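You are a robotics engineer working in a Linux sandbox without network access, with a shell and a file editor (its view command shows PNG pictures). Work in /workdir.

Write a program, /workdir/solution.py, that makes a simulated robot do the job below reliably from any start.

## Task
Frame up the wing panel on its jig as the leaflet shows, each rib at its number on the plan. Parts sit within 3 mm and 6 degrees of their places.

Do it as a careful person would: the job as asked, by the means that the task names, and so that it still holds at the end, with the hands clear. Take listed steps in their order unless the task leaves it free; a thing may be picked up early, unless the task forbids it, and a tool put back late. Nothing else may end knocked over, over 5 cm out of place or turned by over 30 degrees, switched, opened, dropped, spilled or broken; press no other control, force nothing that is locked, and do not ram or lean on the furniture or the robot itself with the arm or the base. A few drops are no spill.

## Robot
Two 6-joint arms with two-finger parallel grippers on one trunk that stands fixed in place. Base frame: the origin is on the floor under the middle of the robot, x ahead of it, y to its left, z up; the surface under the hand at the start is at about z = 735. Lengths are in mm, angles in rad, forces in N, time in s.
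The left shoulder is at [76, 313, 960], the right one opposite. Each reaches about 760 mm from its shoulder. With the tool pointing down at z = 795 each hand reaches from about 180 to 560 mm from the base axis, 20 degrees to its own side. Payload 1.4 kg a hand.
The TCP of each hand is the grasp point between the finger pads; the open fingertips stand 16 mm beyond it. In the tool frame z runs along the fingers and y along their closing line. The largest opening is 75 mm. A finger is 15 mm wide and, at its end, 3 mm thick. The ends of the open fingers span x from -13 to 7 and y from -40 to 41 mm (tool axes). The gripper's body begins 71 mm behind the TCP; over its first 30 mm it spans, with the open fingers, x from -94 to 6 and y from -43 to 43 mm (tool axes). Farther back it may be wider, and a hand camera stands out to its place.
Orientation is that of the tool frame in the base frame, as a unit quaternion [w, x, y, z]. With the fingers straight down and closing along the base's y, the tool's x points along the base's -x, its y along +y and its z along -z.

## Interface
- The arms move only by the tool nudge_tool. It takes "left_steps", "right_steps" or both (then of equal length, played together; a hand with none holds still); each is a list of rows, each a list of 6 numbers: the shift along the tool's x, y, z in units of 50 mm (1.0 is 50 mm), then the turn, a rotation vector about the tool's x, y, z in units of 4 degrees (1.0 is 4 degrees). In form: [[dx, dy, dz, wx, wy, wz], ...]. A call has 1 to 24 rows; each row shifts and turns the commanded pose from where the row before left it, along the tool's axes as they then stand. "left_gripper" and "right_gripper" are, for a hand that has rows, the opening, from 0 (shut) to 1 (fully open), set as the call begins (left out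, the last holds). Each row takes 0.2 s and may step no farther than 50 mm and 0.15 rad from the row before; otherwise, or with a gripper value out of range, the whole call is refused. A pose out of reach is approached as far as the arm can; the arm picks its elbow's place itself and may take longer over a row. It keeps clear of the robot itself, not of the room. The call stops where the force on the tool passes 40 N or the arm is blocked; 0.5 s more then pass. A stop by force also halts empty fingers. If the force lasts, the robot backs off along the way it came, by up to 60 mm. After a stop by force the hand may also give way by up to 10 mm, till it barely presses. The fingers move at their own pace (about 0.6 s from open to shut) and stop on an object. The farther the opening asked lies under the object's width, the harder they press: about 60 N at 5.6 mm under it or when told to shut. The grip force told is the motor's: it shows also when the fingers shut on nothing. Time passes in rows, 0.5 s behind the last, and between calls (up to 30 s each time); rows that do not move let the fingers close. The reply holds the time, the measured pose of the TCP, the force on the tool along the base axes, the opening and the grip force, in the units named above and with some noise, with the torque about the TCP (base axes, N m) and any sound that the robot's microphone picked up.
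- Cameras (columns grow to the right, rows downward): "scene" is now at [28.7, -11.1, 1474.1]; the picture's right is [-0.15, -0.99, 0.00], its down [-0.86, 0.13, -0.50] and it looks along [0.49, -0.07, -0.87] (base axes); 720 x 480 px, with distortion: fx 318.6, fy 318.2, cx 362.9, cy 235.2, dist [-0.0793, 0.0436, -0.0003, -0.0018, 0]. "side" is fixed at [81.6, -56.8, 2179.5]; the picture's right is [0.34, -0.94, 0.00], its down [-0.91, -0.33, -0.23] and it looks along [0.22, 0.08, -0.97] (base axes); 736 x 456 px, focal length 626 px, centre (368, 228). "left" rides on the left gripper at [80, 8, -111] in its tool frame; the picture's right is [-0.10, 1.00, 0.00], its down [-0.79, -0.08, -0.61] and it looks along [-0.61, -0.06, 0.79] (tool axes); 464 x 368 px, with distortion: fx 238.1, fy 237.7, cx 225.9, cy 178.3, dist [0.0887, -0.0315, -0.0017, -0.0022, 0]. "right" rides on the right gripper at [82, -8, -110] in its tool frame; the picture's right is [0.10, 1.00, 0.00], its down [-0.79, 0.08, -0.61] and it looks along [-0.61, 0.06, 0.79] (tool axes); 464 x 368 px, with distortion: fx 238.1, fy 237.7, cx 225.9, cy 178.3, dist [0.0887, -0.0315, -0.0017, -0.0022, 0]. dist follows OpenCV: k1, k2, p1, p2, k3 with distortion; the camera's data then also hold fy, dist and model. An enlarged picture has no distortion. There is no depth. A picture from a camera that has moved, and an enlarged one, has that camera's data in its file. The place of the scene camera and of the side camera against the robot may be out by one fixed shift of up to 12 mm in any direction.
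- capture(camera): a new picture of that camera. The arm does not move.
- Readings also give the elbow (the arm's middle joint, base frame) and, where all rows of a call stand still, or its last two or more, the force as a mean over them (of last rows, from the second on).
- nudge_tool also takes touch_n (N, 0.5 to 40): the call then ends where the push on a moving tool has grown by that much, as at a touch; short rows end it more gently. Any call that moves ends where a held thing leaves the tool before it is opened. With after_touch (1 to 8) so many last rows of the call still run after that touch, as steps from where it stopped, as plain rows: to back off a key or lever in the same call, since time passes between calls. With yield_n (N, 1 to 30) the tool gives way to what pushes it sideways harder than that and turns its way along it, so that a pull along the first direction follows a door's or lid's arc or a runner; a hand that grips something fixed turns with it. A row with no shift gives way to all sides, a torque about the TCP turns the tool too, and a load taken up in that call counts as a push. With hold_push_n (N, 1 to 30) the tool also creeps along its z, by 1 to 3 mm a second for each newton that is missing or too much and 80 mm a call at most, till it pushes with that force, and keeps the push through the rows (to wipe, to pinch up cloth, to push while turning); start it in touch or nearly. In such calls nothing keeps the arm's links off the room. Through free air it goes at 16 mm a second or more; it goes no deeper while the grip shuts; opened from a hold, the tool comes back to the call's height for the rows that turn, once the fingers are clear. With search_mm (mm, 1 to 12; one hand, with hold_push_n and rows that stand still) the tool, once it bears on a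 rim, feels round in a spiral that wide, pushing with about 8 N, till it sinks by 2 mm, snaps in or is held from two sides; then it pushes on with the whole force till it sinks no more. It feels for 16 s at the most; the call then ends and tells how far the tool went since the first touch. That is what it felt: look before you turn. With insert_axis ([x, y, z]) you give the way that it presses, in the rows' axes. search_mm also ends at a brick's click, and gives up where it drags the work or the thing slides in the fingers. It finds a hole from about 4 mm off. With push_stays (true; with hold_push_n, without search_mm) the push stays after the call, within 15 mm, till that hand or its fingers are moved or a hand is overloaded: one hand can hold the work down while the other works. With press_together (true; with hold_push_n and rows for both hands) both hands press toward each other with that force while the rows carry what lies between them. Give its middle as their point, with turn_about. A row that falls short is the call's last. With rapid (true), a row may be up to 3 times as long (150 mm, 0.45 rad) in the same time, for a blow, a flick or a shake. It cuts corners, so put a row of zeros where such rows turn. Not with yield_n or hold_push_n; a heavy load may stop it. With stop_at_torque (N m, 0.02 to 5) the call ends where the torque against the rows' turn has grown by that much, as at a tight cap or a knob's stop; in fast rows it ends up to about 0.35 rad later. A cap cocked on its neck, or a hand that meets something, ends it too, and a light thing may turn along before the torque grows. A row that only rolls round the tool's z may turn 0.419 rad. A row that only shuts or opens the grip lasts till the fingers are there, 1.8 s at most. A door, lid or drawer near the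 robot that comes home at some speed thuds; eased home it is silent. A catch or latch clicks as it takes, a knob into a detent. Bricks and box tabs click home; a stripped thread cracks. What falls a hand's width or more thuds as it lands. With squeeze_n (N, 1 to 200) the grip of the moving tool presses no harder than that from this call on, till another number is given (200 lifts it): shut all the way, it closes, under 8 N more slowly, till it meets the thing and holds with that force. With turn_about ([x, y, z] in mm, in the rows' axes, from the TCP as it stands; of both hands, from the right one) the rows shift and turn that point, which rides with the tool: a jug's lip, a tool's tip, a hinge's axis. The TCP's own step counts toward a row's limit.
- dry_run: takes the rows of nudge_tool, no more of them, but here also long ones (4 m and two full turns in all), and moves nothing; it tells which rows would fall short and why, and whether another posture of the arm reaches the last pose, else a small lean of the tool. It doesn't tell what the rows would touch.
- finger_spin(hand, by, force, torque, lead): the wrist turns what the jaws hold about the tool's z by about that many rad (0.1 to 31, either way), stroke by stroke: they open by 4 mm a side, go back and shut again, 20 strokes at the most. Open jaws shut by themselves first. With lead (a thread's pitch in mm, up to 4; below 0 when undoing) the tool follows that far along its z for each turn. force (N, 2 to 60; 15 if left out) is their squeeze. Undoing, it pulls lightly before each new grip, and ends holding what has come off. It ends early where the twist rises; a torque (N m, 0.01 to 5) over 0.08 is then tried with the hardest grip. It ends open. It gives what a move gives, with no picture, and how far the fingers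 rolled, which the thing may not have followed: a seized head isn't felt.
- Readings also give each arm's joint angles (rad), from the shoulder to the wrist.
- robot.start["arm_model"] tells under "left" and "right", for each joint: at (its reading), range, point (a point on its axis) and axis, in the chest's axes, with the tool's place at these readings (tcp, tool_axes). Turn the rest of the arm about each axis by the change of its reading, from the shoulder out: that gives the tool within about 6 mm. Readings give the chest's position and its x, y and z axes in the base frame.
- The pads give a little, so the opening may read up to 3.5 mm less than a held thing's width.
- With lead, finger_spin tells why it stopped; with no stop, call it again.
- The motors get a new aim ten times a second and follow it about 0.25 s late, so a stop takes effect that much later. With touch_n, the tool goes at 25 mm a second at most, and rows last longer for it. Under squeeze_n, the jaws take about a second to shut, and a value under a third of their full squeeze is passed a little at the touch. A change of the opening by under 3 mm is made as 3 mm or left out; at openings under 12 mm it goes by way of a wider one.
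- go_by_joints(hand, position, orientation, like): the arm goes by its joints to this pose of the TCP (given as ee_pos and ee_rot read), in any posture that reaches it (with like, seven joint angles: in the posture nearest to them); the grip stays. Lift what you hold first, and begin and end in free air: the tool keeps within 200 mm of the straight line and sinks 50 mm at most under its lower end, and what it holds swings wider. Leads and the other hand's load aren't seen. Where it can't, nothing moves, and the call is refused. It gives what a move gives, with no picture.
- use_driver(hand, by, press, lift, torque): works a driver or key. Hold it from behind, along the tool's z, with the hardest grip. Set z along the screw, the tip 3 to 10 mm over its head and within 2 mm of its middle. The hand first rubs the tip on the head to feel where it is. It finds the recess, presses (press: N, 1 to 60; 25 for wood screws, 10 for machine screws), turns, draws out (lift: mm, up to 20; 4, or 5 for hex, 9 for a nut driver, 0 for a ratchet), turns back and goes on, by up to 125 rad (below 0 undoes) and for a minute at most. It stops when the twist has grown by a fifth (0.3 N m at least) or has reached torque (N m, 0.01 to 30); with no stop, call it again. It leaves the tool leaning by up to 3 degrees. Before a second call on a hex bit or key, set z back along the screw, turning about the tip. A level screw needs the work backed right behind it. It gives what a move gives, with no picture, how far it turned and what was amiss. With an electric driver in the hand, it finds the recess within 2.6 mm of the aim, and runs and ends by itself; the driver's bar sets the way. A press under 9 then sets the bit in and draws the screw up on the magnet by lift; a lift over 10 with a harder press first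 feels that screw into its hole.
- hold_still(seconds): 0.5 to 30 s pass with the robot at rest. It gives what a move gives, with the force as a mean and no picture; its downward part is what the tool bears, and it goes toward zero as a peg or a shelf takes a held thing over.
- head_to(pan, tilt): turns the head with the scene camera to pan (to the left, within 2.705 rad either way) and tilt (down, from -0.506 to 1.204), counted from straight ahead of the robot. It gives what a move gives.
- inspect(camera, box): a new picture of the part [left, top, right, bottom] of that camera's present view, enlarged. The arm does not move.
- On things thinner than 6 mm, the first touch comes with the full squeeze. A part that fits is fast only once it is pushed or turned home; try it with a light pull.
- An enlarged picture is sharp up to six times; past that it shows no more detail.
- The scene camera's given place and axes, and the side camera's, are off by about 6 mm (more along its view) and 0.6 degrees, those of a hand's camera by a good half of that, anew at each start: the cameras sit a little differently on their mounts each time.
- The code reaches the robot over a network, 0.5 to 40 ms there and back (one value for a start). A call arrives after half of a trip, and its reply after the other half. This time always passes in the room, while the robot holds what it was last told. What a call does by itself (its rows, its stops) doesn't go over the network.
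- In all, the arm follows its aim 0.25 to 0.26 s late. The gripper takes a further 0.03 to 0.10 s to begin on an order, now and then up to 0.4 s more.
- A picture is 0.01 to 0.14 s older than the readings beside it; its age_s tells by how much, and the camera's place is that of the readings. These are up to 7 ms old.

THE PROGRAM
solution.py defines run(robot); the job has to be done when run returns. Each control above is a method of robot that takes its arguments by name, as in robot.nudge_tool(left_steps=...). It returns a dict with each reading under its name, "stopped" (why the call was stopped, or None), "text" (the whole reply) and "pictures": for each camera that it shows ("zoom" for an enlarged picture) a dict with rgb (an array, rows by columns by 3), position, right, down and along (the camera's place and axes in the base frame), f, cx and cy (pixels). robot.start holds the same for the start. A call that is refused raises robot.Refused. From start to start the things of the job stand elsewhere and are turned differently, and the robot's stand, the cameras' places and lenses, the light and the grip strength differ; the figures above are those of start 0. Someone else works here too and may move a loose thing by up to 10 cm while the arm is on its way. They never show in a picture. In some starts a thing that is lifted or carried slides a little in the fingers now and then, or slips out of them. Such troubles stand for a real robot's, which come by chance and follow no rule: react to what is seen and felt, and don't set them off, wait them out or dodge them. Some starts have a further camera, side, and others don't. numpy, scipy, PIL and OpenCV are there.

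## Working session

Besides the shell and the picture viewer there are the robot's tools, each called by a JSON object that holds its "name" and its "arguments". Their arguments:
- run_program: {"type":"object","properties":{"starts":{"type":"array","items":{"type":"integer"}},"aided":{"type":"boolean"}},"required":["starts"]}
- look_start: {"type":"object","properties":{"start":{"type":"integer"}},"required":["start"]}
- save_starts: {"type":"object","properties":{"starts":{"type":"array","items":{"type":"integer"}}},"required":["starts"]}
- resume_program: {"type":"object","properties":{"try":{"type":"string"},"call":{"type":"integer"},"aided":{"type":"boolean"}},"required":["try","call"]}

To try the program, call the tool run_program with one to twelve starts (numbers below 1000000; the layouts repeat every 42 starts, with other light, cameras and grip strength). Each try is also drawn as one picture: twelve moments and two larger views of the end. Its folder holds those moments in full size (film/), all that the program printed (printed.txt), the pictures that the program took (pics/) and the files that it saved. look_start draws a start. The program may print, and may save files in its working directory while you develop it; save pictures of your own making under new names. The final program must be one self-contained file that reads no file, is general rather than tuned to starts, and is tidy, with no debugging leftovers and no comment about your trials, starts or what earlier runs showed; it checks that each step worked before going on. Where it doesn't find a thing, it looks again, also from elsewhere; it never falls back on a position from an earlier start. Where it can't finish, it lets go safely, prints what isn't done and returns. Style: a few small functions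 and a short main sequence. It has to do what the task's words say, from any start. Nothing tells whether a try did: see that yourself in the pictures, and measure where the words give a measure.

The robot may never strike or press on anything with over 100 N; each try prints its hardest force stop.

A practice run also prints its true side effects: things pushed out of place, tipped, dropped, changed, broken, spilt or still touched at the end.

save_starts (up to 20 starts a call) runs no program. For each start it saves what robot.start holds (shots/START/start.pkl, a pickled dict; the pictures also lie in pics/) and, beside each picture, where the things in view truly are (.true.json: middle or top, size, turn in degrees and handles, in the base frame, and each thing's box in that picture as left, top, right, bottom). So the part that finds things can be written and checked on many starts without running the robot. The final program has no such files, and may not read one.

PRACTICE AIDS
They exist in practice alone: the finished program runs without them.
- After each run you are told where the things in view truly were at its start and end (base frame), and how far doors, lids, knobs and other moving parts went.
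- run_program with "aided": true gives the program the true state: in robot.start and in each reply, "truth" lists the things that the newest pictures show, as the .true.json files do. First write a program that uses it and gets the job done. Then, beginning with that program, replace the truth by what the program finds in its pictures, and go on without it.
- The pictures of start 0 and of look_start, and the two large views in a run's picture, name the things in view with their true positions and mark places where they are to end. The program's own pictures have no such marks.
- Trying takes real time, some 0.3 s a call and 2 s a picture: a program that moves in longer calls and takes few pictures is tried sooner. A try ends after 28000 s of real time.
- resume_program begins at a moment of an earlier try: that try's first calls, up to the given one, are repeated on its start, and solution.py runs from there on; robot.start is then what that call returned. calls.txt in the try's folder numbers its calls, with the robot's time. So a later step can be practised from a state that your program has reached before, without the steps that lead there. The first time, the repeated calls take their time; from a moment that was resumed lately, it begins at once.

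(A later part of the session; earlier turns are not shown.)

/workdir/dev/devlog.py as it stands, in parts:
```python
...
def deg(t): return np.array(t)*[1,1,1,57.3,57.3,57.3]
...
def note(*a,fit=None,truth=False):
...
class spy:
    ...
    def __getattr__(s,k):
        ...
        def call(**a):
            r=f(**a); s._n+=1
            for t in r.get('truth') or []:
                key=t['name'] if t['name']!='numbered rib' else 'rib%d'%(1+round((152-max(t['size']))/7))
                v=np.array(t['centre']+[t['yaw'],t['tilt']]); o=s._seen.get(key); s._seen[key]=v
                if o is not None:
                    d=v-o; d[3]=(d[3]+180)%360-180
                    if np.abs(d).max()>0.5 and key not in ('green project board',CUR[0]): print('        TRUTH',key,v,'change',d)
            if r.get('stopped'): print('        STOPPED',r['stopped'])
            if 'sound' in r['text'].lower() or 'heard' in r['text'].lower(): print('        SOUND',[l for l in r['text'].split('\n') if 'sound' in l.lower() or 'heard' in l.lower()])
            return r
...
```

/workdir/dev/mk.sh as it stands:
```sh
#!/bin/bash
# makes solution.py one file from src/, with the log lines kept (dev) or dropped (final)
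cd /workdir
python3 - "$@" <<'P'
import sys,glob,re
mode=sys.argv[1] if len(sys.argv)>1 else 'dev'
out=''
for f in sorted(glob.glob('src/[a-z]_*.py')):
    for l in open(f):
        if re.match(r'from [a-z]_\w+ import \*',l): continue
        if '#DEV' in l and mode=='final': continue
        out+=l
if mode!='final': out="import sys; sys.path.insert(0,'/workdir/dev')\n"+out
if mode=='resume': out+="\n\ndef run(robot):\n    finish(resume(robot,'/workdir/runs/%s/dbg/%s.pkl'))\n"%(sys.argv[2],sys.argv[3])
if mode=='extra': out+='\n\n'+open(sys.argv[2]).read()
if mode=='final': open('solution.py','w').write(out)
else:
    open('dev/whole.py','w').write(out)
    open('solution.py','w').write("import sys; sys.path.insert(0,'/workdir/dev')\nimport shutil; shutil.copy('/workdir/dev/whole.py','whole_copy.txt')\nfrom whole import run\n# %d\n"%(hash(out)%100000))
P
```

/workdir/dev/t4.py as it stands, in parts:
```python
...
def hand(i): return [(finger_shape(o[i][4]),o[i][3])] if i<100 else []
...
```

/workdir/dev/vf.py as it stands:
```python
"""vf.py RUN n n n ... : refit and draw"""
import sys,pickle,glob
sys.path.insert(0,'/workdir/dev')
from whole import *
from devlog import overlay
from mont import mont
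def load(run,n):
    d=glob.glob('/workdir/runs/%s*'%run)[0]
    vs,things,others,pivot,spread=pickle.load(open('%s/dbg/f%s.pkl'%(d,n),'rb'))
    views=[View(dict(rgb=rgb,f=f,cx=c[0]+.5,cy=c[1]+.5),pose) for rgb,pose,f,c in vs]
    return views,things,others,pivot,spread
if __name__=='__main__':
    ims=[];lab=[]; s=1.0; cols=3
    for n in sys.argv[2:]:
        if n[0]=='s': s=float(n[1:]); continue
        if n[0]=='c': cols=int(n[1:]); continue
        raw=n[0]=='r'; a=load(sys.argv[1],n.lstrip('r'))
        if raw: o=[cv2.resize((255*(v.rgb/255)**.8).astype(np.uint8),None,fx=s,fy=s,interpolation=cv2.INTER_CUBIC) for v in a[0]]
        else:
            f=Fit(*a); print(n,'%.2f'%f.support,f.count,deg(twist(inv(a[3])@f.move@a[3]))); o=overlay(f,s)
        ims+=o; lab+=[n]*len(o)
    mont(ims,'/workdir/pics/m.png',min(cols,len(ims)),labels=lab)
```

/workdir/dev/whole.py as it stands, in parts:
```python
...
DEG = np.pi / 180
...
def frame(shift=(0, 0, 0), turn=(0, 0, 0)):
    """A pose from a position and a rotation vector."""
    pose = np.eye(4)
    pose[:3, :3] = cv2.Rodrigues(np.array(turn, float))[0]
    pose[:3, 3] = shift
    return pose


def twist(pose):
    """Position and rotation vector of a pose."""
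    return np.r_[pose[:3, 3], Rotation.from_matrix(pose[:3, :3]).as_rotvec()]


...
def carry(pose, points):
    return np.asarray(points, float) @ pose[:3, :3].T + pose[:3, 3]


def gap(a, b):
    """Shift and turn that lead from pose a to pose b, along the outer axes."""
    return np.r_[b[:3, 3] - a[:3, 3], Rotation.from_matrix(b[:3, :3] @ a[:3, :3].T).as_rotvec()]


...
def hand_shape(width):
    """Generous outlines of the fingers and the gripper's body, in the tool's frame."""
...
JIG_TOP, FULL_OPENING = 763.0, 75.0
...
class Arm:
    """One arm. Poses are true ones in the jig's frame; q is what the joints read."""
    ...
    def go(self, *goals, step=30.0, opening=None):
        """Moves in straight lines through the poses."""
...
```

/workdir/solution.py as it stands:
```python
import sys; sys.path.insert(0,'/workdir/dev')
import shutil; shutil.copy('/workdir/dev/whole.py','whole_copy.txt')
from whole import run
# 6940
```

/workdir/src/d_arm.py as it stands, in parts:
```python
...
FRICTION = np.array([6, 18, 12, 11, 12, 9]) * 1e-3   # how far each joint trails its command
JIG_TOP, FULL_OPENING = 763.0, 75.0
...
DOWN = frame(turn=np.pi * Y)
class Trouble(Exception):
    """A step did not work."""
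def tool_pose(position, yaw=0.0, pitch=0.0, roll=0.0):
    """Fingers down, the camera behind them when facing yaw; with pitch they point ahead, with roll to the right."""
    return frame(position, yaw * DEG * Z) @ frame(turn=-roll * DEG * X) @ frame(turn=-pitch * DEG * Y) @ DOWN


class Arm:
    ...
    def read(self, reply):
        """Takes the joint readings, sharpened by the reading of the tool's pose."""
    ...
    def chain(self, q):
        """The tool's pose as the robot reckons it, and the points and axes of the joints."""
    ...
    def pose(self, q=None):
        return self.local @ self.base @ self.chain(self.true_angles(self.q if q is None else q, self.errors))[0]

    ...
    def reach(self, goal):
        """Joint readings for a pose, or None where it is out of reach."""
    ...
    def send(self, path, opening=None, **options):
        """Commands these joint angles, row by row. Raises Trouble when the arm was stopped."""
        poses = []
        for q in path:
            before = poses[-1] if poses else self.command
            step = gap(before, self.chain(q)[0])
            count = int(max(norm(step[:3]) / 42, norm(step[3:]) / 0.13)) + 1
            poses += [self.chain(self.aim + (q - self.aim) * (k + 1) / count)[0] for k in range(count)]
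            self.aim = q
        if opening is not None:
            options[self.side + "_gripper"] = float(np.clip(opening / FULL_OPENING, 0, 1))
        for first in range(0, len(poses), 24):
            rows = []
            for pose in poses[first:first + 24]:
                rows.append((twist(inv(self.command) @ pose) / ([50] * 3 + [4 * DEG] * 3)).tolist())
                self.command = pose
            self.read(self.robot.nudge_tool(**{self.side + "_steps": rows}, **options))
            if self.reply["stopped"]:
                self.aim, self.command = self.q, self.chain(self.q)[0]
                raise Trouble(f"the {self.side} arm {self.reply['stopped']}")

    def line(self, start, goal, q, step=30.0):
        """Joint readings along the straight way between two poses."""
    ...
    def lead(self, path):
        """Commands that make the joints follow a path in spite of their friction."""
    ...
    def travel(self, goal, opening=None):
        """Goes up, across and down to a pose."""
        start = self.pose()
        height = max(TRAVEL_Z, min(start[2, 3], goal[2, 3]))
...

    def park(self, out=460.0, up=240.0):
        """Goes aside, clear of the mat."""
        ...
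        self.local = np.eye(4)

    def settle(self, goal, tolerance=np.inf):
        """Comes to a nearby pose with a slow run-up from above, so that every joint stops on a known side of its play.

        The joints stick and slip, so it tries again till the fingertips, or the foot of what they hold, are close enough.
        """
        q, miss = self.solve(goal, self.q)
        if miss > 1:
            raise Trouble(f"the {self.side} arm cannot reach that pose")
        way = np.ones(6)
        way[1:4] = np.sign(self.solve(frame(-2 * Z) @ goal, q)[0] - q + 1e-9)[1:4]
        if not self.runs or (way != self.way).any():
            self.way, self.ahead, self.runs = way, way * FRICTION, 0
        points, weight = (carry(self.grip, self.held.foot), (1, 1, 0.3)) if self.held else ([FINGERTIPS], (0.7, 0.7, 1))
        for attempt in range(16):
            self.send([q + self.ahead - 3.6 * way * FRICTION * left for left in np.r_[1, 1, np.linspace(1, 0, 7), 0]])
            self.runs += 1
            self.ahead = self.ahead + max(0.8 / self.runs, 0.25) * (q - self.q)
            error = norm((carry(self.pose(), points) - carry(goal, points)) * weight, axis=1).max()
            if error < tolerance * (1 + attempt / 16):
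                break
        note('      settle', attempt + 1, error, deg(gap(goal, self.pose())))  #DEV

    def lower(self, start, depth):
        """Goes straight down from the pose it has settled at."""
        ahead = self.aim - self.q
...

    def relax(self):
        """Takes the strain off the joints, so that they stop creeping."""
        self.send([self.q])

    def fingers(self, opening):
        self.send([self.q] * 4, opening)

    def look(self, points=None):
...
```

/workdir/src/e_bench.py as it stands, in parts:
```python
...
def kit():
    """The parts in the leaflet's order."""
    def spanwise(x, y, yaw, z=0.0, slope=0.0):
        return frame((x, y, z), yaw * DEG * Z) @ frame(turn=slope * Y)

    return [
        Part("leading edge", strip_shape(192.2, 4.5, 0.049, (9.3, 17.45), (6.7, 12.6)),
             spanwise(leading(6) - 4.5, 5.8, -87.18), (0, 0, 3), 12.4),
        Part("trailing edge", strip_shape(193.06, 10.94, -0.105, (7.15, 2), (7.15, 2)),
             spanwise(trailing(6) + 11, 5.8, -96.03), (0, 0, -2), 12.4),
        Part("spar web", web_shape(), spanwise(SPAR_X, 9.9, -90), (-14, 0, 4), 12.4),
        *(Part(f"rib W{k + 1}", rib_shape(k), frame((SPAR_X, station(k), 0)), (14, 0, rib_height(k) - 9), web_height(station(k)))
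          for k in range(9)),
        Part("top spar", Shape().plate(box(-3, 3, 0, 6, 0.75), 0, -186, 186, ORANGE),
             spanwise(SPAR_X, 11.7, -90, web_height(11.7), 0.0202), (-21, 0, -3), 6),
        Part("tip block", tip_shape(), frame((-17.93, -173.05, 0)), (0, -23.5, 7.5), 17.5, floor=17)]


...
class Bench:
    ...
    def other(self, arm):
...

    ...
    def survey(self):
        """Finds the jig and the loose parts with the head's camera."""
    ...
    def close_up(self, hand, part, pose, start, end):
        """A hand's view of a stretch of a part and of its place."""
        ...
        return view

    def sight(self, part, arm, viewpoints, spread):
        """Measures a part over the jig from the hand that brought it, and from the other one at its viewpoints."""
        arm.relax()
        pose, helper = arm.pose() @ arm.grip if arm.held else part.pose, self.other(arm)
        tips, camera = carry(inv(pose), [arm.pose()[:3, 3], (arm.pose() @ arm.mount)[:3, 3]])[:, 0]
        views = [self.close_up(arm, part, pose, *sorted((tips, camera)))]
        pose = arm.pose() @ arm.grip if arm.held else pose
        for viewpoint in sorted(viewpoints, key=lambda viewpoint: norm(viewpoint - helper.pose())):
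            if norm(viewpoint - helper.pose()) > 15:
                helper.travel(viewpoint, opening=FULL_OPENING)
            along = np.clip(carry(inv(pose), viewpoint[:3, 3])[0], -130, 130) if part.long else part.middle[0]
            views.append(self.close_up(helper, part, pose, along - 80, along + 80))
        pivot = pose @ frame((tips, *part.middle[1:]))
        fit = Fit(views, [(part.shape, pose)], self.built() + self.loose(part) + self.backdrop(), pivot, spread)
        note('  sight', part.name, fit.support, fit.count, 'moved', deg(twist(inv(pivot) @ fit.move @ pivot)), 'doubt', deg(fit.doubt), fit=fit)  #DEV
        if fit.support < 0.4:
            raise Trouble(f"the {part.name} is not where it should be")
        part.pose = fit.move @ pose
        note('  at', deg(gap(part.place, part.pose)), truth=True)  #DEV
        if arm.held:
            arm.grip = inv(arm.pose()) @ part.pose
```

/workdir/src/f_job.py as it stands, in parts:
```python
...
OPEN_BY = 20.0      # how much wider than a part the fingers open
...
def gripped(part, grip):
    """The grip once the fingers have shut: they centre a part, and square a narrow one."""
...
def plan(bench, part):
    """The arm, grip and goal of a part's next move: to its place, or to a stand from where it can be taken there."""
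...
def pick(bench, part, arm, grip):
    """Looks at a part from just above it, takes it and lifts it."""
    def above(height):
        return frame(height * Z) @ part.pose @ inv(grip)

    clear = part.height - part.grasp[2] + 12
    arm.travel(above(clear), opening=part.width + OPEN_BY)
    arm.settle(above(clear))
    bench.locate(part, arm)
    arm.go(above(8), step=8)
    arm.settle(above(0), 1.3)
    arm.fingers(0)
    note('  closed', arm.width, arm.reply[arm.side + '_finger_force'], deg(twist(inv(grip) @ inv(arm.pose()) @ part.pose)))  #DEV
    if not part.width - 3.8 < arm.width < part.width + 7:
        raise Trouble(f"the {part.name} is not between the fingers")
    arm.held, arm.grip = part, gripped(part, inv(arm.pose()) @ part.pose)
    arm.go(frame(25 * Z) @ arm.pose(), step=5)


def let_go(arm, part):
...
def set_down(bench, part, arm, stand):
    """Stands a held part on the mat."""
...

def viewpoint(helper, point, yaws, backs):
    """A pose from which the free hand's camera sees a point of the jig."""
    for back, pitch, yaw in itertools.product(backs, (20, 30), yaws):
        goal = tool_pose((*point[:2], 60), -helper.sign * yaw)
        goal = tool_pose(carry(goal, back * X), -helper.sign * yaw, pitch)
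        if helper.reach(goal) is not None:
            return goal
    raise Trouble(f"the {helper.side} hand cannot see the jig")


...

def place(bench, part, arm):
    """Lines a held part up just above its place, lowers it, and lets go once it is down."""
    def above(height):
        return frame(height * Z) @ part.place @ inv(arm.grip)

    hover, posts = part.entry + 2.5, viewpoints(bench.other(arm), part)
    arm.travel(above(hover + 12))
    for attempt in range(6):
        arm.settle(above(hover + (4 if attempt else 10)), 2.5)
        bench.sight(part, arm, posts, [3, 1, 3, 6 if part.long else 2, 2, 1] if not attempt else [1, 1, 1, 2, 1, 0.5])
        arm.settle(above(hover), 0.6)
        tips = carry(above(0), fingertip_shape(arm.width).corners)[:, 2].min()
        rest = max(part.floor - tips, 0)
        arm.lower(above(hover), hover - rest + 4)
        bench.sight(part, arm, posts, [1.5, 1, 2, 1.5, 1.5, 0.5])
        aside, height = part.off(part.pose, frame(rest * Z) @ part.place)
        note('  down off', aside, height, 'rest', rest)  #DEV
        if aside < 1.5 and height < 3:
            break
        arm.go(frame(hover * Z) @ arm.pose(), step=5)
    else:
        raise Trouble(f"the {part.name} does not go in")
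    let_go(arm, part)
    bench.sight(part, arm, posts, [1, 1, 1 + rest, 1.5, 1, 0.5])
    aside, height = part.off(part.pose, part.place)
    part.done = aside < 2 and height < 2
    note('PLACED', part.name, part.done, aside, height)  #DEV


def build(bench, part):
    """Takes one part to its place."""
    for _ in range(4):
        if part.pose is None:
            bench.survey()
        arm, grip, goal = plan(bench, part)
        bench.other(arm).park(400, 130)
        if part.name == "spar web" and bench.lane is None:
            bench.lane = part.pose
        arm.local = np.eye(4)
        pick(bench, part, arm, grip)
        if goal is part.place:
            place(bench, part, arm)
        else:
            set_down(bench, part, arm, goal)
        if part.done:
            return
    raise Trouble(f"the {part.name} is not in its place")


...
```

```bash
cd /workdir; cat > dev/x2.py <<'E'
def run(robot):
    L,R=[Arm(robot,s) for s in ('left','right')]
    for a in (L,R): a.base=frame((-443,20,-763)); a.park()
    def rows(a,path):
        c=a.command; out=[]
        for q in path:
            p=a.chain(q)[0]; out.append((twist(inv(c)@p)/([50]*3+[4*DEG]*3)).tolist()); c=p
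        return out
    L.go(tool_pose((-20,0,140),0,15))
    for dz,yaw,pitch,dx in ((0,80,20,-30),(40,80,20,-30),(-40,80,20,-30),(0,80,30,-30),(0,60,20,-70),(0,0,5,0),(0,90,5,0)):
        R.go(tool_pose((-20+dx,-260,140+dz),yaw,pitch))
        path=R.line(R.pose(),tool_pose((-20+dx,-30,140+dz),yaw,pitch),R.q,step=10)
        r=robot.dry_run(right_steps=rows(R,path))
        print(dz,yaw,pitch,dx,len(path),{k:v for k,v in r.items() if k not in('pictures','truth')})
    r=robot.nudge_tool(right_steps=rows(R,path))
    print({k:v for k,v in r.items() if k not in('pictures','truth')})
    R.read(r); print(R.pose()[:3,3],L.pose()[:3,3])
    r=robot.go_by_joints(hand='right',position=r['right_ee_pos'],orientation=r['right_ee_rot'],like=r['right_joint angles'])
    print({k:v for k,v in r.items() if k not in('pictures','truth')})
E
dev/mk.sh extra dev/x2.py
```

```text
(no output)
```

{"name": "run_program", "arguments": {"starts": [0], "aided": true}}

```text
start 0: the program ran to its end; ended at 32 s after 19 calls; force stops 0; side effects: none; picture: runs/026_start0/film.png
truly, at the start (base frame, mm): wing jig middle [443.0, -20.0, 761.0], turned -90.0 degrees; leading edge strip middle [630.0, -14.0, 767.0], turned -93.0 degrees; trailing edge strip middle [584.0, -14.0, 762.0], turned -84.0 degrees; slotted spar web middle [309.0, -10.0, 756.0], turned -90.0 degrees; numbered rib middle [411.0, -365.0, 759.0], turned -180.0 degrees; numbered rib middle [411.0, 332.0, 759.0], turned 180.0 degrees; numbered rib middle [523.0, -362.0, 758.0], turned 180.0 degrees; numbered rib middle [523.0, 334.0, 758.0], turned 180.0 degrees; numbered rib middle [355.0, -360.0, 758.0], turned -180.0 degrees; numbered rib middle [355.0, 337.0, 757.0], turned -180.0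 degrees; numbered rib middle [467.0, -357.0, 757.0], turned 180.0 degrees; numbered rib middle [467.0, 339.0, 756.0], turned 180.0 degrees; numbered rib middle [579.0, 340.0, 756.0], turned 180.0 degrees; top spar middle [277.0, -20.0, 762.0], turned -90.0 degrees; wing tip block middle [586.0, -334.0, 753.0], turned -4.0 degrees; carbon arm middle [199.0, 684.0, 952.0], turned 3.0 degrees
truly, at the end (base frame, mm): wing jig middle [443.0, -20.0, 761.0], turned -90.0 degrees; leading edge strip middle [630.0, -14.0, 767.0], turned -93.0 degrees; trailing edge strip middle [584.0, -14.0, 762.0], turned -84.0 degrees; slotted spar web middle [309.0, -10.0, 756.0], turned -90.0 degrees; numbered rib middle [411.0, -365.0, 759.0], turned -180.0 degrees; numbered rib middle [411.0, 332.0, 759.0], turned 180.0 degrees; numbered rib middle [523.0, -362.0, 758.0], turned 180.0 degrees; numbered rib middle [523.0, 334.0, 758.0], turned 180.0 degrees; numbered rib middle [355.0, -360.0, 758.0], turned -180.0 degrees; numbered rib middle [355.0, 337.0, 757.0], turned -180.0 degrees; numbered rib middle [467.0, -357.0, 757.0], turned 180.0 degrees; numbered rib middle [467.0, 339.0, 756.0], turned 180.0 degrees; numbered rib middle [579.0, 340.0, 756.0], turned 180.0 degrees; top spar middle [277.0, -20.0, 762.0], turned -90.0 degrees; wing tip block middle [586.0, -334.0, 753.0], turned -4.0 degrees; green project board middle [455.0, -20.0, 747.0], turned -90.0 degrees
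0.11, 0.01, -0.08], 'left_width': 74.9, 'left_finger_force': 0.1, 'left_joint angles': [0.726, 0.848, 0.0, 0.908, 1.189, 1.742, 0.707], 'left_elbow': [223.0, 155.0, 1134.8], 'right_ee_pos': [421.6, -192.6, 904.4], 'right_ee_rot': [-0.033, 0.707, -0.706, -0.032], 'right_contact_force': [-8.7, -3.8, -1.0], 'right_wrist_torque': [0.05, -0.03, 0.05], 'right_width': 74.9, 'right_finger_force': 0.1, 'right_joint angles': [0.36, 0.456, 0.0, 1.552, 1.1, 1.485, -1.213], 'right_elbow': [187.1, -252.1, 1197.1], 'right hand out of reach, approached as far as the arm can': 'row 10 (row 10: the arm would meet the other arm; short by 5.0 mm and 0.0 rad)', "right joints allow a turn about the tool's z of": [3.316, 0.0], 'chest position': [-0.0, -0.2, 960.0], 'chest axes': [[1.0, 0.0, 0.0], [0.0, 1.0, 0.0], [0.0, 0.0, 1.0]], 'head pan, tilt': [-0.148, 1.047]}
[ -21.39 -172.63  141.36] [-20.79  -0.6  140.42]
{'stopped': None, 'text': 'time: 32.1\nleft_ee_pos: [422.6, -21.2, 903.9]\nleft_ee_rot: [0.13, 0.002, 0.992, 0.0]\nleft_contact_force: [-6.8, 6.5, -1.0]\nleft_wrist_torque: [-0.06, 0.03, -0.12]\nleft_width: 74.9\nleft_finger_force: 0.0\nleft_joint angles: [0.726, 0.848, 0.0, 0.908, 1.189, 1.742, 0.707]\nleft_elbow: [223.0, 155.0, 1134.8]\nright_ee_pos: [421.8, -192.9, 904.6]\nright_ee_rot: [0.034, -0.706, 0.707, 0.033]\nright_contact_force: [-0.9, -0.4, -0.1]\nright_wrist_torque: [-0.03, -0.02, 0.05]\nright_width: 74.9\nright_finger_force: 0.0\nright_joint angles: [0.358, 0.456, 0.0, 1.552, 1.1, 1.484, -1.21]\nright_elbow: [187.1, -252.1, 1197.1]\nchest position: [-0.0, -0.2, 960.0]\nchest axes: [[1.0, 0.0, 0.0], [0.0, 1.0, 0.0], [0.0, 0.0, 1.0]]\nhead pan, tilt: [-0.148, 1.047]', 'time': 32.1, 'left_ee_pos': [422.6, -21.2, 903.9], 'left_ee_rot': [0.13, 0.002, 0.992, 0.0], 'left_contact_force':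 [-6.8, 6.5, -1.0], 'left_wrist_torque': [-0.06, 0.03, -0.12], 'left_width': 74.9, 'left_finger_force': 0.0, 'left_joint angles': [0.726, 0.848, 0.0, 0.908, 1.189, 1.742, 0.707], 'left_elbow': [223.0, 155.0, 1134.8], 'right_ee_pos': [421.8, -192.9, 904.6], 'right_ee_rot': [0.034, -0.706, 0.707, 0.033], 'right_contact_force': [-0.9, -0.4, -0.1], 'right_wrist_torque': [-0.03, -0.02, 0.05], 'right_width': 74.9, 'right_finger_force': 0.0, 'right_joint angles': [0.358, 0.456, 0.0, 1.552, 1.1, 1.484, -1.21], 'right_elbow': [187.1, -252.1, 1197.1], 'chest position': [-0.0, -0.2, 960.0], 'chest axes': [[1.0, 0.0, 0.0], [0.0, 1.0, 0.0], [0.0, 0.0, 1.0]], 'head pan, tilt': [-0.148, 1.047]}
```

```bash
cd /workdir; cat runs/026*/printed.txt | cut -c1-900 | head -8
```

```text
0 80 20 -30 24 {'stopped': None, 'text': 'right hand would fall short: row 15, 16, 17, 18, 19, 20, 21, 22, 23, 24 (row 15: the arm would meet the other arm; short by 10.0 mm and 0.0 rad; no clear posture reaches the last pose from here; it does with the tool turned by [0.524, -0.087, 0.0] rad about the base axes)', 'right hand would fall short': 'row 15, 16, 17, 18, 19, 20, 21, 22, 23, 24 (row 15: the arm would meet the other arm; short by 10.0 mm and 0.0 rad; no clear posture reaches the last pose from here; it does with the tool turned by [0.524, -0.087, 0.0] rad about the base axes)'}
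40 80 20 -30 23 {'stopped': None, 'text': 'right hand would fall short: row 15, 16, 17, 18, 19, 20, 21, 22, 23 (row 15: the arm would meet the other arm; short by 9.0 mm and 0.0 rad; no clear posture reaches the last pose from here)', 'right hand would fall short': 'row 15, 16, 17, 18, 19, 20, 21, 22, 23 (row 15: the arm would meet the other arm; short by 9.0 mm and 0.0 rad; no clear posture reaches the last pose from here)'}
-40 80 20 -30 24 {'stopped': None, 'text': 'right hand would fall short: row 16, 17, 18, 19, 20, 21, 22, 23, 24 (row 16: the arm would meet the other arm; short by 10.0 mm and 0.0 rad; no clear posture reaches the last pose from here; it does with the tool turned by [0.524, -0.087, 0.0] rad about the base axes)', 'right hand would fall short': 'row 16, 17, 18, 19, 20, 21, 22, 23, 24 (row 16: the arm would meet the other arm; short by 10.0 mm and 0.0 rad; no clear posture reaches the last pose from here; it does with the tool turned by [0.524, -0.087, 0.0] rad about the base axes)'}
0 80 30 -30 24 {'stopped': None, 'text': 'right hand would fall short: row 18, 19, 20, 21, 22, 23, 24 (row 18: the arm would meet the other arm; short by 8.0 mm and 0.0 rad; no clear posture reaches the last pose from here; it does with the tool turned by [0.419, 0.244, 0.192] rad about the base axes)', 'right hand would fall short': 'row 18, 19, 20, 21, 22, 23, 24 (row 18: the arm would meet the other arm; short by 8.0 mm and 0.0 rad; no clear posture reaches the last pose from here; it does with the tool turned by [0.419, 0.244, 0.192] rad about the base axes)'}
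0 60 20 -70 24 {'stopped': None, 'text': 'right hand would fall short: row 18, 19, 20, 21, 22, 23, 24 (row 18: the arm would meet the other arm; short by 9.0 mm and 0.0 rad; no clear posture reaches the last pose from here; it does with the tool turned by [-0.244, -0.419, -0.175] rad about the base axes)', 'right hand would fall short': 'row 18, 19, 20, 21, 22, 23, 24 (row 18: the arm would meet the other arm; short by 9.0 mm and 0.0 rad; no clear posture reaches the last pose from here; it does with the tool turned by [-0.244, -0.419, -0.175] rad about the base axes)'}
0 0 5 0 24 {'stopped': None, 'text': 'right hand would fall short: row 15, 16, 17, 18, 19, 20, 21, 22, 23, 24 (row 15: the arm would meet the other arm; short by 9.0 mm and 0.0 rad; no clear posture reaches the last pose from here)', 'right hand would fall short': 'row 15, 16, 17, 18, 19, 20, 21, 22, 23, 24 (row 15: the arm would meet the other arm; short by 9.0 mm and 0.0 rad; no clear posture reaches the last pose from here)'}
0 90 5 0 24 {'stopped': None, 'text': 'right hand would fall short: row 10, 11, 12, 13, 14, 15, 16, 17, 18, 19, 20, 21, 22, 23, 24 (row 10: the arm would meet the other arm; short by 5.0 mm and 0.0 rad; no clear posture reaches the last pose from here)', 'right hand would fall short': 'row 10, 11, 12, 13, 14, 15, 16, 17, 18, 19, 20, 21, 22, 23, 24 (row 10: the arm would meet the other arm; short by 5.0 mm and 0.0 rad; no clear posture reaches the last pose from here)'}
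{'stopped': None, 'text': "time: 31.4\nleft_ee_pos: [422.5, -21.2, 903.8]\nleft_ee_rot: [0.13, 0.002, 0.992, 0.0]\nleft_contact_force: [-6.9, 7.5, -2.4]\nleft_wrist_torque: [-0.11, 0.01, -0.08]\nleft_width: 74.9\nleft_finger_force: 0.1\nleft_joint angles: [0.726, 0.848, 0.0, 0.908, 1.189, 1.742, 0.707]\nleft_elbow: [223.0, 155.0, 1134.8]\nright_ee_pos: [421.6, -192.6, 904.4]\nright_ee_rot: [-0.033, 0.707, -0.706, -0.032]\nright_contact_force: [-8.7, -3.8, -1.0]\nright_wrist_torque: [0.05, -0.03, 0.05]\nright_width: 74.9\nright_finger_force: 0.1\nright_joint angles: [0.36, 0.456, 0.0, 1.552, 1.1, 1.485, -1.213]\nright_elbow: [187.1, -252.1, 1197.1]\nright hand out of reach, approached as far as the arm can: row 10 (row 10: the arm would meet the other arm; short by 5.0 mm and 0.0 rad)\nright joints allow a turn about the tool's z of: [3.316, 0.0]\nchest position: [-0.0, -0.2, 960.0]\nches
```

```bash
cd /workdir; cat > dev/x2.py <<'E'
def run(robot):
    import pickle
    bench,start=pickle.load(open('/workdir/runs/025_start0/dbg/rib_W7.pkl','rb'))
    L,R=[Arm(robot,s) for s in ('left','right')]
    for a,b in zip((L,R),bench.arms): a.base,a.errors,a.local=b.base,b.errors,b.local; a.park(); a.local=b.local
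    def rows(a,path):
        c=a.command; out=[]
        for q in path:
            p=a.chain(q)[0]; out.append((twist(inv(c)@p)/([50]*3+[4*DEG]*3)).tolist()); c=p
        return out
    for a,b in zip((L,R),bench.arms): a.travel(frame(20*Z)@b.pose(),opening=b.width); print(a.reply['text'].count('out of reach'))
    p=L.pose(); top=frame((85-p[2,3])*Z)@p; goal=L.base @ tool_pose((250, 400, JIG_TOP + 130), 20)
    path=L.line(p,top,L.q); path+=L.line(top,goal,path[-1])
    print(robot.dry_run(left_steps=rows(L,L.lead(path)))['text'])
    for back in (145,170,200):
        for pitch in (20,30):
            goal = tool_pose((-20,-35, 60), 80); goal = tool_pose(carry(goal, back * X), 80, pitch)
            R.go(goal)
            print(back,pitch,R.reply['text'].count('out of reach'),robot.dry_run(left_steps=rows(L,L.lead(path)))['text'])
E
dev/mk.sh extra dev/x2.py
```

```text
(no output)
```

{"name": "run_program", "arguments": {"starts": [0], "aided": true}}

```text
start 0: the program ran to its end; ended at 24 s after 17 calls; force stops 0; side effects: none; picture: runs/027_start0/film.png
truly, at the start (base frame, mm): wing jig middle [443.0, -20.0, 761.0], turned -90.0 degrees; leading edge strip middle [630.0, -14.0, 767.0], turned -93.0 degrees; trailing edge strip middle [584.0, -14.0, 762.0], turned -84.0 degrees; slotted spar web middle [309.0, -10.0, 756.0], turned -90.0 degrees; numbered rib middle [411.0, -365.0, 759.0], turned -180.0 degrees; numbered rib middle [411.0, 332.0, 759.0], turned 180.0 degrees; numbered rib middle [523.0, -362.0, 758.0], turned 180.0 degrees; numbered rib middle [523.0, 334.0, 758.0], turned 180.0 degrees; numbered rib middle [355.0, -360.0, 758.0], turned -180.0 degrees; numbered rib middle [355.0, 337.0, 757.0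], turned -180.0 degrees; numbered rib middle [467.0, -357.0, 757.0], turned 180.0 degrees; numbered rib middle [467.0, 339.0, 756.0], turned 180.0 degrees; numbered rib middle [579.0, 340.0, 756.0], turned 180.0 degrees; top spar middle [277.0, -20.0, 762.0], turned -90.0 degrees; wing tip block middle [586.0, -334.0, 753.0], turned -4.0 degrees; carbon arm middle [199.0, 684.0, 952.0], turned 3.0 degrees
truly, at the end (base frame, mm): wing jig middle [443.0, -20.0, 761.0], turned -90.0 degrees; leading edge strip middle [630.0, -14.0, 767.0], turned -93.0 degrees; trailing edge strip middle [584.0, -14.0, 762.0], turned -84.0 degrees; slotted spar web middle [309.0, -10.0, 756.0], turned -90.0 degrees; numbered rib middle [411.0, -365.0, 759.0], turned -180.0 degrees; numbered rib middle [411.0, 332.0, 759.0], turned 180.0 degrees; numbered rib middle [523.0, -362.0, 758.0], turned 180.0 degrees; numbered rib middle [523.0, 334.0, 758.0], turned 180.0 degrees; numbered rib middle [355.0, -360.0, 758.0], turned -180.0 degrees; numbered rib middle [355.0, 337.0, 757.0], turned -180.0 degrees; numbered rib middle [467.0, -357.0, 757.0], turned 180.0 degrees; numbered rib middle [467.0, 339.0, 756.0], turned 180.0 degrees; numbered rib middle [579.0, 340.0, 756.0], turned 180.0 degrees; top spar middle [277.0, -20.0, 762.0], turned -90.0 degrees; wing tip block middle [586.0, -334.0, 753.0], turned -4.0 degrees; green project board middle [455.0, -20.0, 747.0], turned -90.0 degrees
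0
0
left hand would fall short: row 1, 2 (row 1: the arm would meet the other arm; short by 20.0 mm and 0.017 rad; another posture of the arm reaches the last pose)
145 20 0 every row is in reach
145 30 0 every row is in reach
170 20 0 every row is in reach
170 30 0 every row is in reach
200 20 0 every row is in reach
200 30 0 every row is in reach
```

```bash
cd /workdir; python3 - <<'E'
p='src/d_arm.py'; s=open(p).read()
s=s.replace('''            if self.reply["stopped"]:
                self.aim, self.command = self.q, self.chain(self.q)[0]
                raise Trouble(f"the {self.side} arm {self.reply['stopped']}")
''','''            if self.reply["stopped"] or "out of reach" in self.reply["text"]:
                note('SHORT', [line for line in self.reply['text'].split('\\n') if 'reach' in line or 'stop' in line].__repr__())  #DEV
                why = self.reply["stopped"] or "fell short"
                self.restart()
                raise Trouble(f"the {self.side} arm {why}")

    def restart(self):
        """After a move that was cut short, makes the place where the arm stands its command."""
        told = {key: self.reply[f"{self.side}_{name}"]
                for key, name in (("position", "ee_pos"), ("orientation", "ee_rot"), ("like", "joint angles"))}
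        self.aim, self.command, self.runs = self.q, self.chain(self.q)[0], 0
        if not self.reply["stopped"]:
            self.read(self.robot.go_by_joints(hand=self.side, **told))
''')
s=s.replace('''    def relax(self):
        """Takes the strain off the joints, so that they stop creeping."""
        self.send([self.q])

    def fingers(self, opening):
        self.send([self.q] * 4, opening)
''','''    def fingers(self, opening):
        self.send([self.aim] * 4, opening)
''')
s=s.replace("self.ahead = self.ahead + max(0.8 / self.runs, 0.25) * (q - self.q)","self.ahead = np.clip(self.ahead + max(0.8 / self.runs, 0.25) * (q - self.q), -3 * FRICTION, 3 * FRICTION)")
open(p,'w').write(s)

p='src/e_bench.py'; s=open(p).read()
s=s.replace('''        arm.relax()
''','')
s=s.replace('''                helper.travel(viewpoint, opening=FULL_OPENING)
''','''                helper.travel(viewpoint, opening=FULL_OPENING)
                arm.read(helper.reply)
''')
s=s.replace('''            views.append(self.close_up(helper, part, pose, along - 80, along + 80))
''','''            views.append(self.close_up(helper, part, pose, along - 80, along + 80))
            if arm.held:    # the holding arm creeps meanwhile
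                views[-1].pose = pose @ inv(arm.pose() @ arm.grip) @ views[-1].pose
''')
s=s.replace('''        part.pose = fit.move @ pose
        note('  at', deg(gap(part.place, part.pose)), truth=True)  #DEV
        if arm.held:
            arm.grip = inv(arm.pose()) @ part.pose
''','''        part.pose = fit.move @ pose
        if arm.held:
            arm.grip = arm.grip @ inv(pose) @ part.pose
        note('  at', deg(gap(part.place, part.pose)), truth=True)  #DEV
''')
s=s.replace("(-21, 0, -3), 6)","(-21, 0, 0.5), 6)")
open(p,'w').write(s)

p='src/f_job.py'; s=open(p).read()
a=s.index("def viewpoint("); b=s.index("def place(")
s=s[:a]+'''def viewpoint(helper, taken, points, yaws, backs):
    """A pose from which the free hand's camera sees one of these points, well clear of the room taken by the other hand."""
    for point, back, pitch, yaw in itertools.product(points, backs, (25, 32), yaws):
        goal = tool_pose((*point[:2], 70), -helper.sign * yaw)
        goal = tool_pose(carry(goal, back * X), -helper.sign * yaw, pitch)
        room = carry(goal, hand_shape(FULL_OPENING).corners)
        if (helper.sign * room[:, 1]).min() > (helper.sign * taken[:, 1]).max() + 35 and helper.reach(goal) is not None:
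            return goal
    raise Trouble(f"the {helper.side} hand cannot see the jig")


def viewpoints(helper, part, grip):
    """Where the free hand looks at a part's place from: its side, and for a long one also its end."""
    taken = carry(part.place @ inv(grip), hand_shape(part.width + OPEN_BY).corners)
    if not part.long:
        return [viewpoint(helper, taken, [carry(part.place, part.grasp)], (80, 60), range(150, 331, 20))]
    points = [carry(part.place, -helper.sign * out * X) for out in (160, 190, 220, 250)]
    return [viewpoint(helper, taken, points, (15, 35), (40, 70, 100)), viewpoint(helper, taken, points, (90, 75, 60), (40, 70))]


'''+s[b:]
s=s.replace("viewpoints(bench.other(arm), part)","viewpoints(bench.other(arm), part, arm.grip)")
s=s.replace("arm.lower(above(hover), hover - rest + 4)","arm.lower(above(hover), hover - rest + (1 if part.floor else 4))")
s=s.replace("if aside < 1.5 and height < 3:","if aside < (1.3 if rest > 5 else 2.5) and height < 3.5:")
s=s.replace("part.done = aside < 2 and height < 2","part.done = aside < 2.5 and height < 2.5")
a=s.index("def build("); b=s.index("def run(")
s=s[:a]+'''def move(bench, part):
    """Takes a part to its place, or to a stand on the way there."""
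    if part.pose is None:
        bench.survey()
    if part.pose is None:
        raise Trouble(f"the {part.name} is not found")
    arm, grip, goal = plan(bench, part)
    bench.other(arm).park(400, 130)
    if part.name == "spar web" and bench.lane is None:
        bench.lane = part.pose
    arm.local = np.eye(4)
    pick(bench, part, arm, grip)
    if goal is part.place:
        place(bench, part, arm)
    else:
        set_down(bench, part, arm, goal)


def recover(bench, part):
    """Empties the hands after a step that did not work."""
    for arm in bench.arms:
        if arm.held and arm.width > 0.3:
            set_down(bench, part, arm, part.home)
        elif arm.width < 1 or arm.held:
            let_go(arm, part)
    part.pose = None


def build(bench, part):
    """Tries till a part is in its place."""
    for _ in range(6):
        try:
            move(bench, part)
        except Trouble as trouble:
            print(f"{part.name}: {trouble}")
            recover(bench, part)
        if part.done:
            return
    raise Trouble(f"the {part.name} is not in its place")


'''+s[b:]
s=s.replace("    arm.held, arm.grip = part, gripped(","    part.home = part.pose\n    arm.held, arm.grip = part, gripped(")
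open(p,'w').write(s)
p='dev/devlog.py'; s=open(p).read()
s=s.replace("if np.abs(d).max()>0.5 and","if np.abs(d).max()>1.5 and")
open(p,'w').write(s)
E
dev/mk.sh; cd dev; cat > t13.py <<'E'
# plans and viewpoints for all layouts
from vf import *
import devlog, whole, time
bench,start=pickle.load(open('../runs/024_start0/dbg/leading_edge.pkl','rb'))
whole.note=lambda *a,**k:None
store=[p.pose for p in bench.parts]; K=kit()
for jx,jy in [(393,-120),(393,-70),(393,80),(443,-120),(443,-70),(443,-20),(443,30),(493,-70),(493,-20),(493,30),(443,80),(493,80),(493,-120)]:
    for a in bench.arms: a.base=frame((-jx,-jy,-763)); a.errors*=0; a.local=np.eye(4)
    out=[]; bench.lane=store[2]; t=time.time()
    for p,s in zip(K,store):
        p.pose=s; txt=''
        try:
            for k in range(3):
                arm,grip,goal=plan(bench,p)
                tp=twist(inv(grip)@DOWN); fd=inv(grip)[:3,2]
                txt+='%s%d/%d'%(arm.side[0],np.degrees(np.arcsin(abs(fd[0]))).round(),np.degrees(np.arctan2(abs(fd[1]),-fd[2])).round())
                if goal is p.place: viewpoints(bench.other(arm),p,gripped(p,grip)); break
                p.pose=goal; txt+='>'
        except Trouble as e: txt+='!'+str(e)[-14:]
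        out.append(txt)
    print(jx,jy,' '.join(out),'%.0fs'%(time.time()-t),flush=True)
E
python3 t13.py
```

```text
393 -120 r33/0 r5/0 l5/0 r5/0 l5/0 r5/0 l5/0 r5/0 l25/0 r5/0 l5/0>r5/0 l5/0>r5/0 r5/0 r5/0 4s
393 -70 r33/6 r15/0 l5/0 r15/0 l5/0 r5/0 l5/0 r5/0 l15/0 r5/0 l5/0>r5/0 l5/0>r5/0 r5/12!ot see the jig r5/0 7s
393 80 l25/6 l5/0 l5/0 r5/0>l5/0 l5/0 r5/0>l5/0 l5/0 r5/0 l5/0 r5/0 l5/0 l5/0 l5/0 r5/0 2s
443 -120 r5/18 r25/6 r5/0 r15/0 l5/0 r5/0 l15/0 r5/0 l5/0>r5/0 r5/0 l5/0>r5/0 l25/0>r5/0 r5/0 r5/5 6s
443 -70 r25/18 r33/6 l5/0 r25/0 l5/0 r5/0 l5/0 r5/0 l25/0 r5/0 l5/0>r5/0 l5/5>r5/0 r5/0 r5/5 5s
443 -20 r25/18 r33/6 l5/0 r5/0>l5/0 l5/0 r15/0 l5/0 r5/0 l15/0 r5/0 l33/0 l25/0>r5/0 r15/30 r5/5 12s
443 30 l33/18 l33/6 l5/0 r5/0>l5/0 l5/0 r33/0 l5/0 r5/0 l5/0 r5/0 l25/0 l25/0>r5/0 l5/0 r5/5 4s
493 -70 r25/30 r25/18 r5/0 r5/0>l5/0 l5/0 r25/0 l15/0 r5/0 l33/0 r5/0 l5/0>r5/0 !s out of reach r5/0 !s out of reach 8s
493 -20 r25/30 r33/18 l5/0 r5/0>l5/0 l5/0 r25/0 l5/0 r15/0 l25/0 r5/0 l5/0>r5/0 !s out of reach l5/6 !s out of reach 11s
493 30 l33/30 l33/18 l5/0 r5/0>l5/0 l5/0 r5/0>l5/0 l5/5 r25/0 l15/0 r5/0 l33/0 !s out of reach l5/0 !s out of reach 8s
443 80 l33/12 l25/6 l5/0 r5/0>l5/0 l5/0 r5/0>l5/0 l5/0 r25/0 l5/0 r5/0 l15/0 l25/10 l5/0 r33/0 5s
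493 80 l33/24 l25/18 l5/0 r5/0>l5/0 l5/0 r5/0>l5/0 l5/5 r33/0 l5/0 r15/0 l25/0 !s out of reach l5/0 !s out of reach 8s
493 -120 r5/30 r15/18 r5/0 r25/0 l15/0 r25/0 l25/0 r5/0 l5/0>r5/0 r5/0 l5/0>r5/0 !s out of reach r5/0 !s out of reach 9s
```

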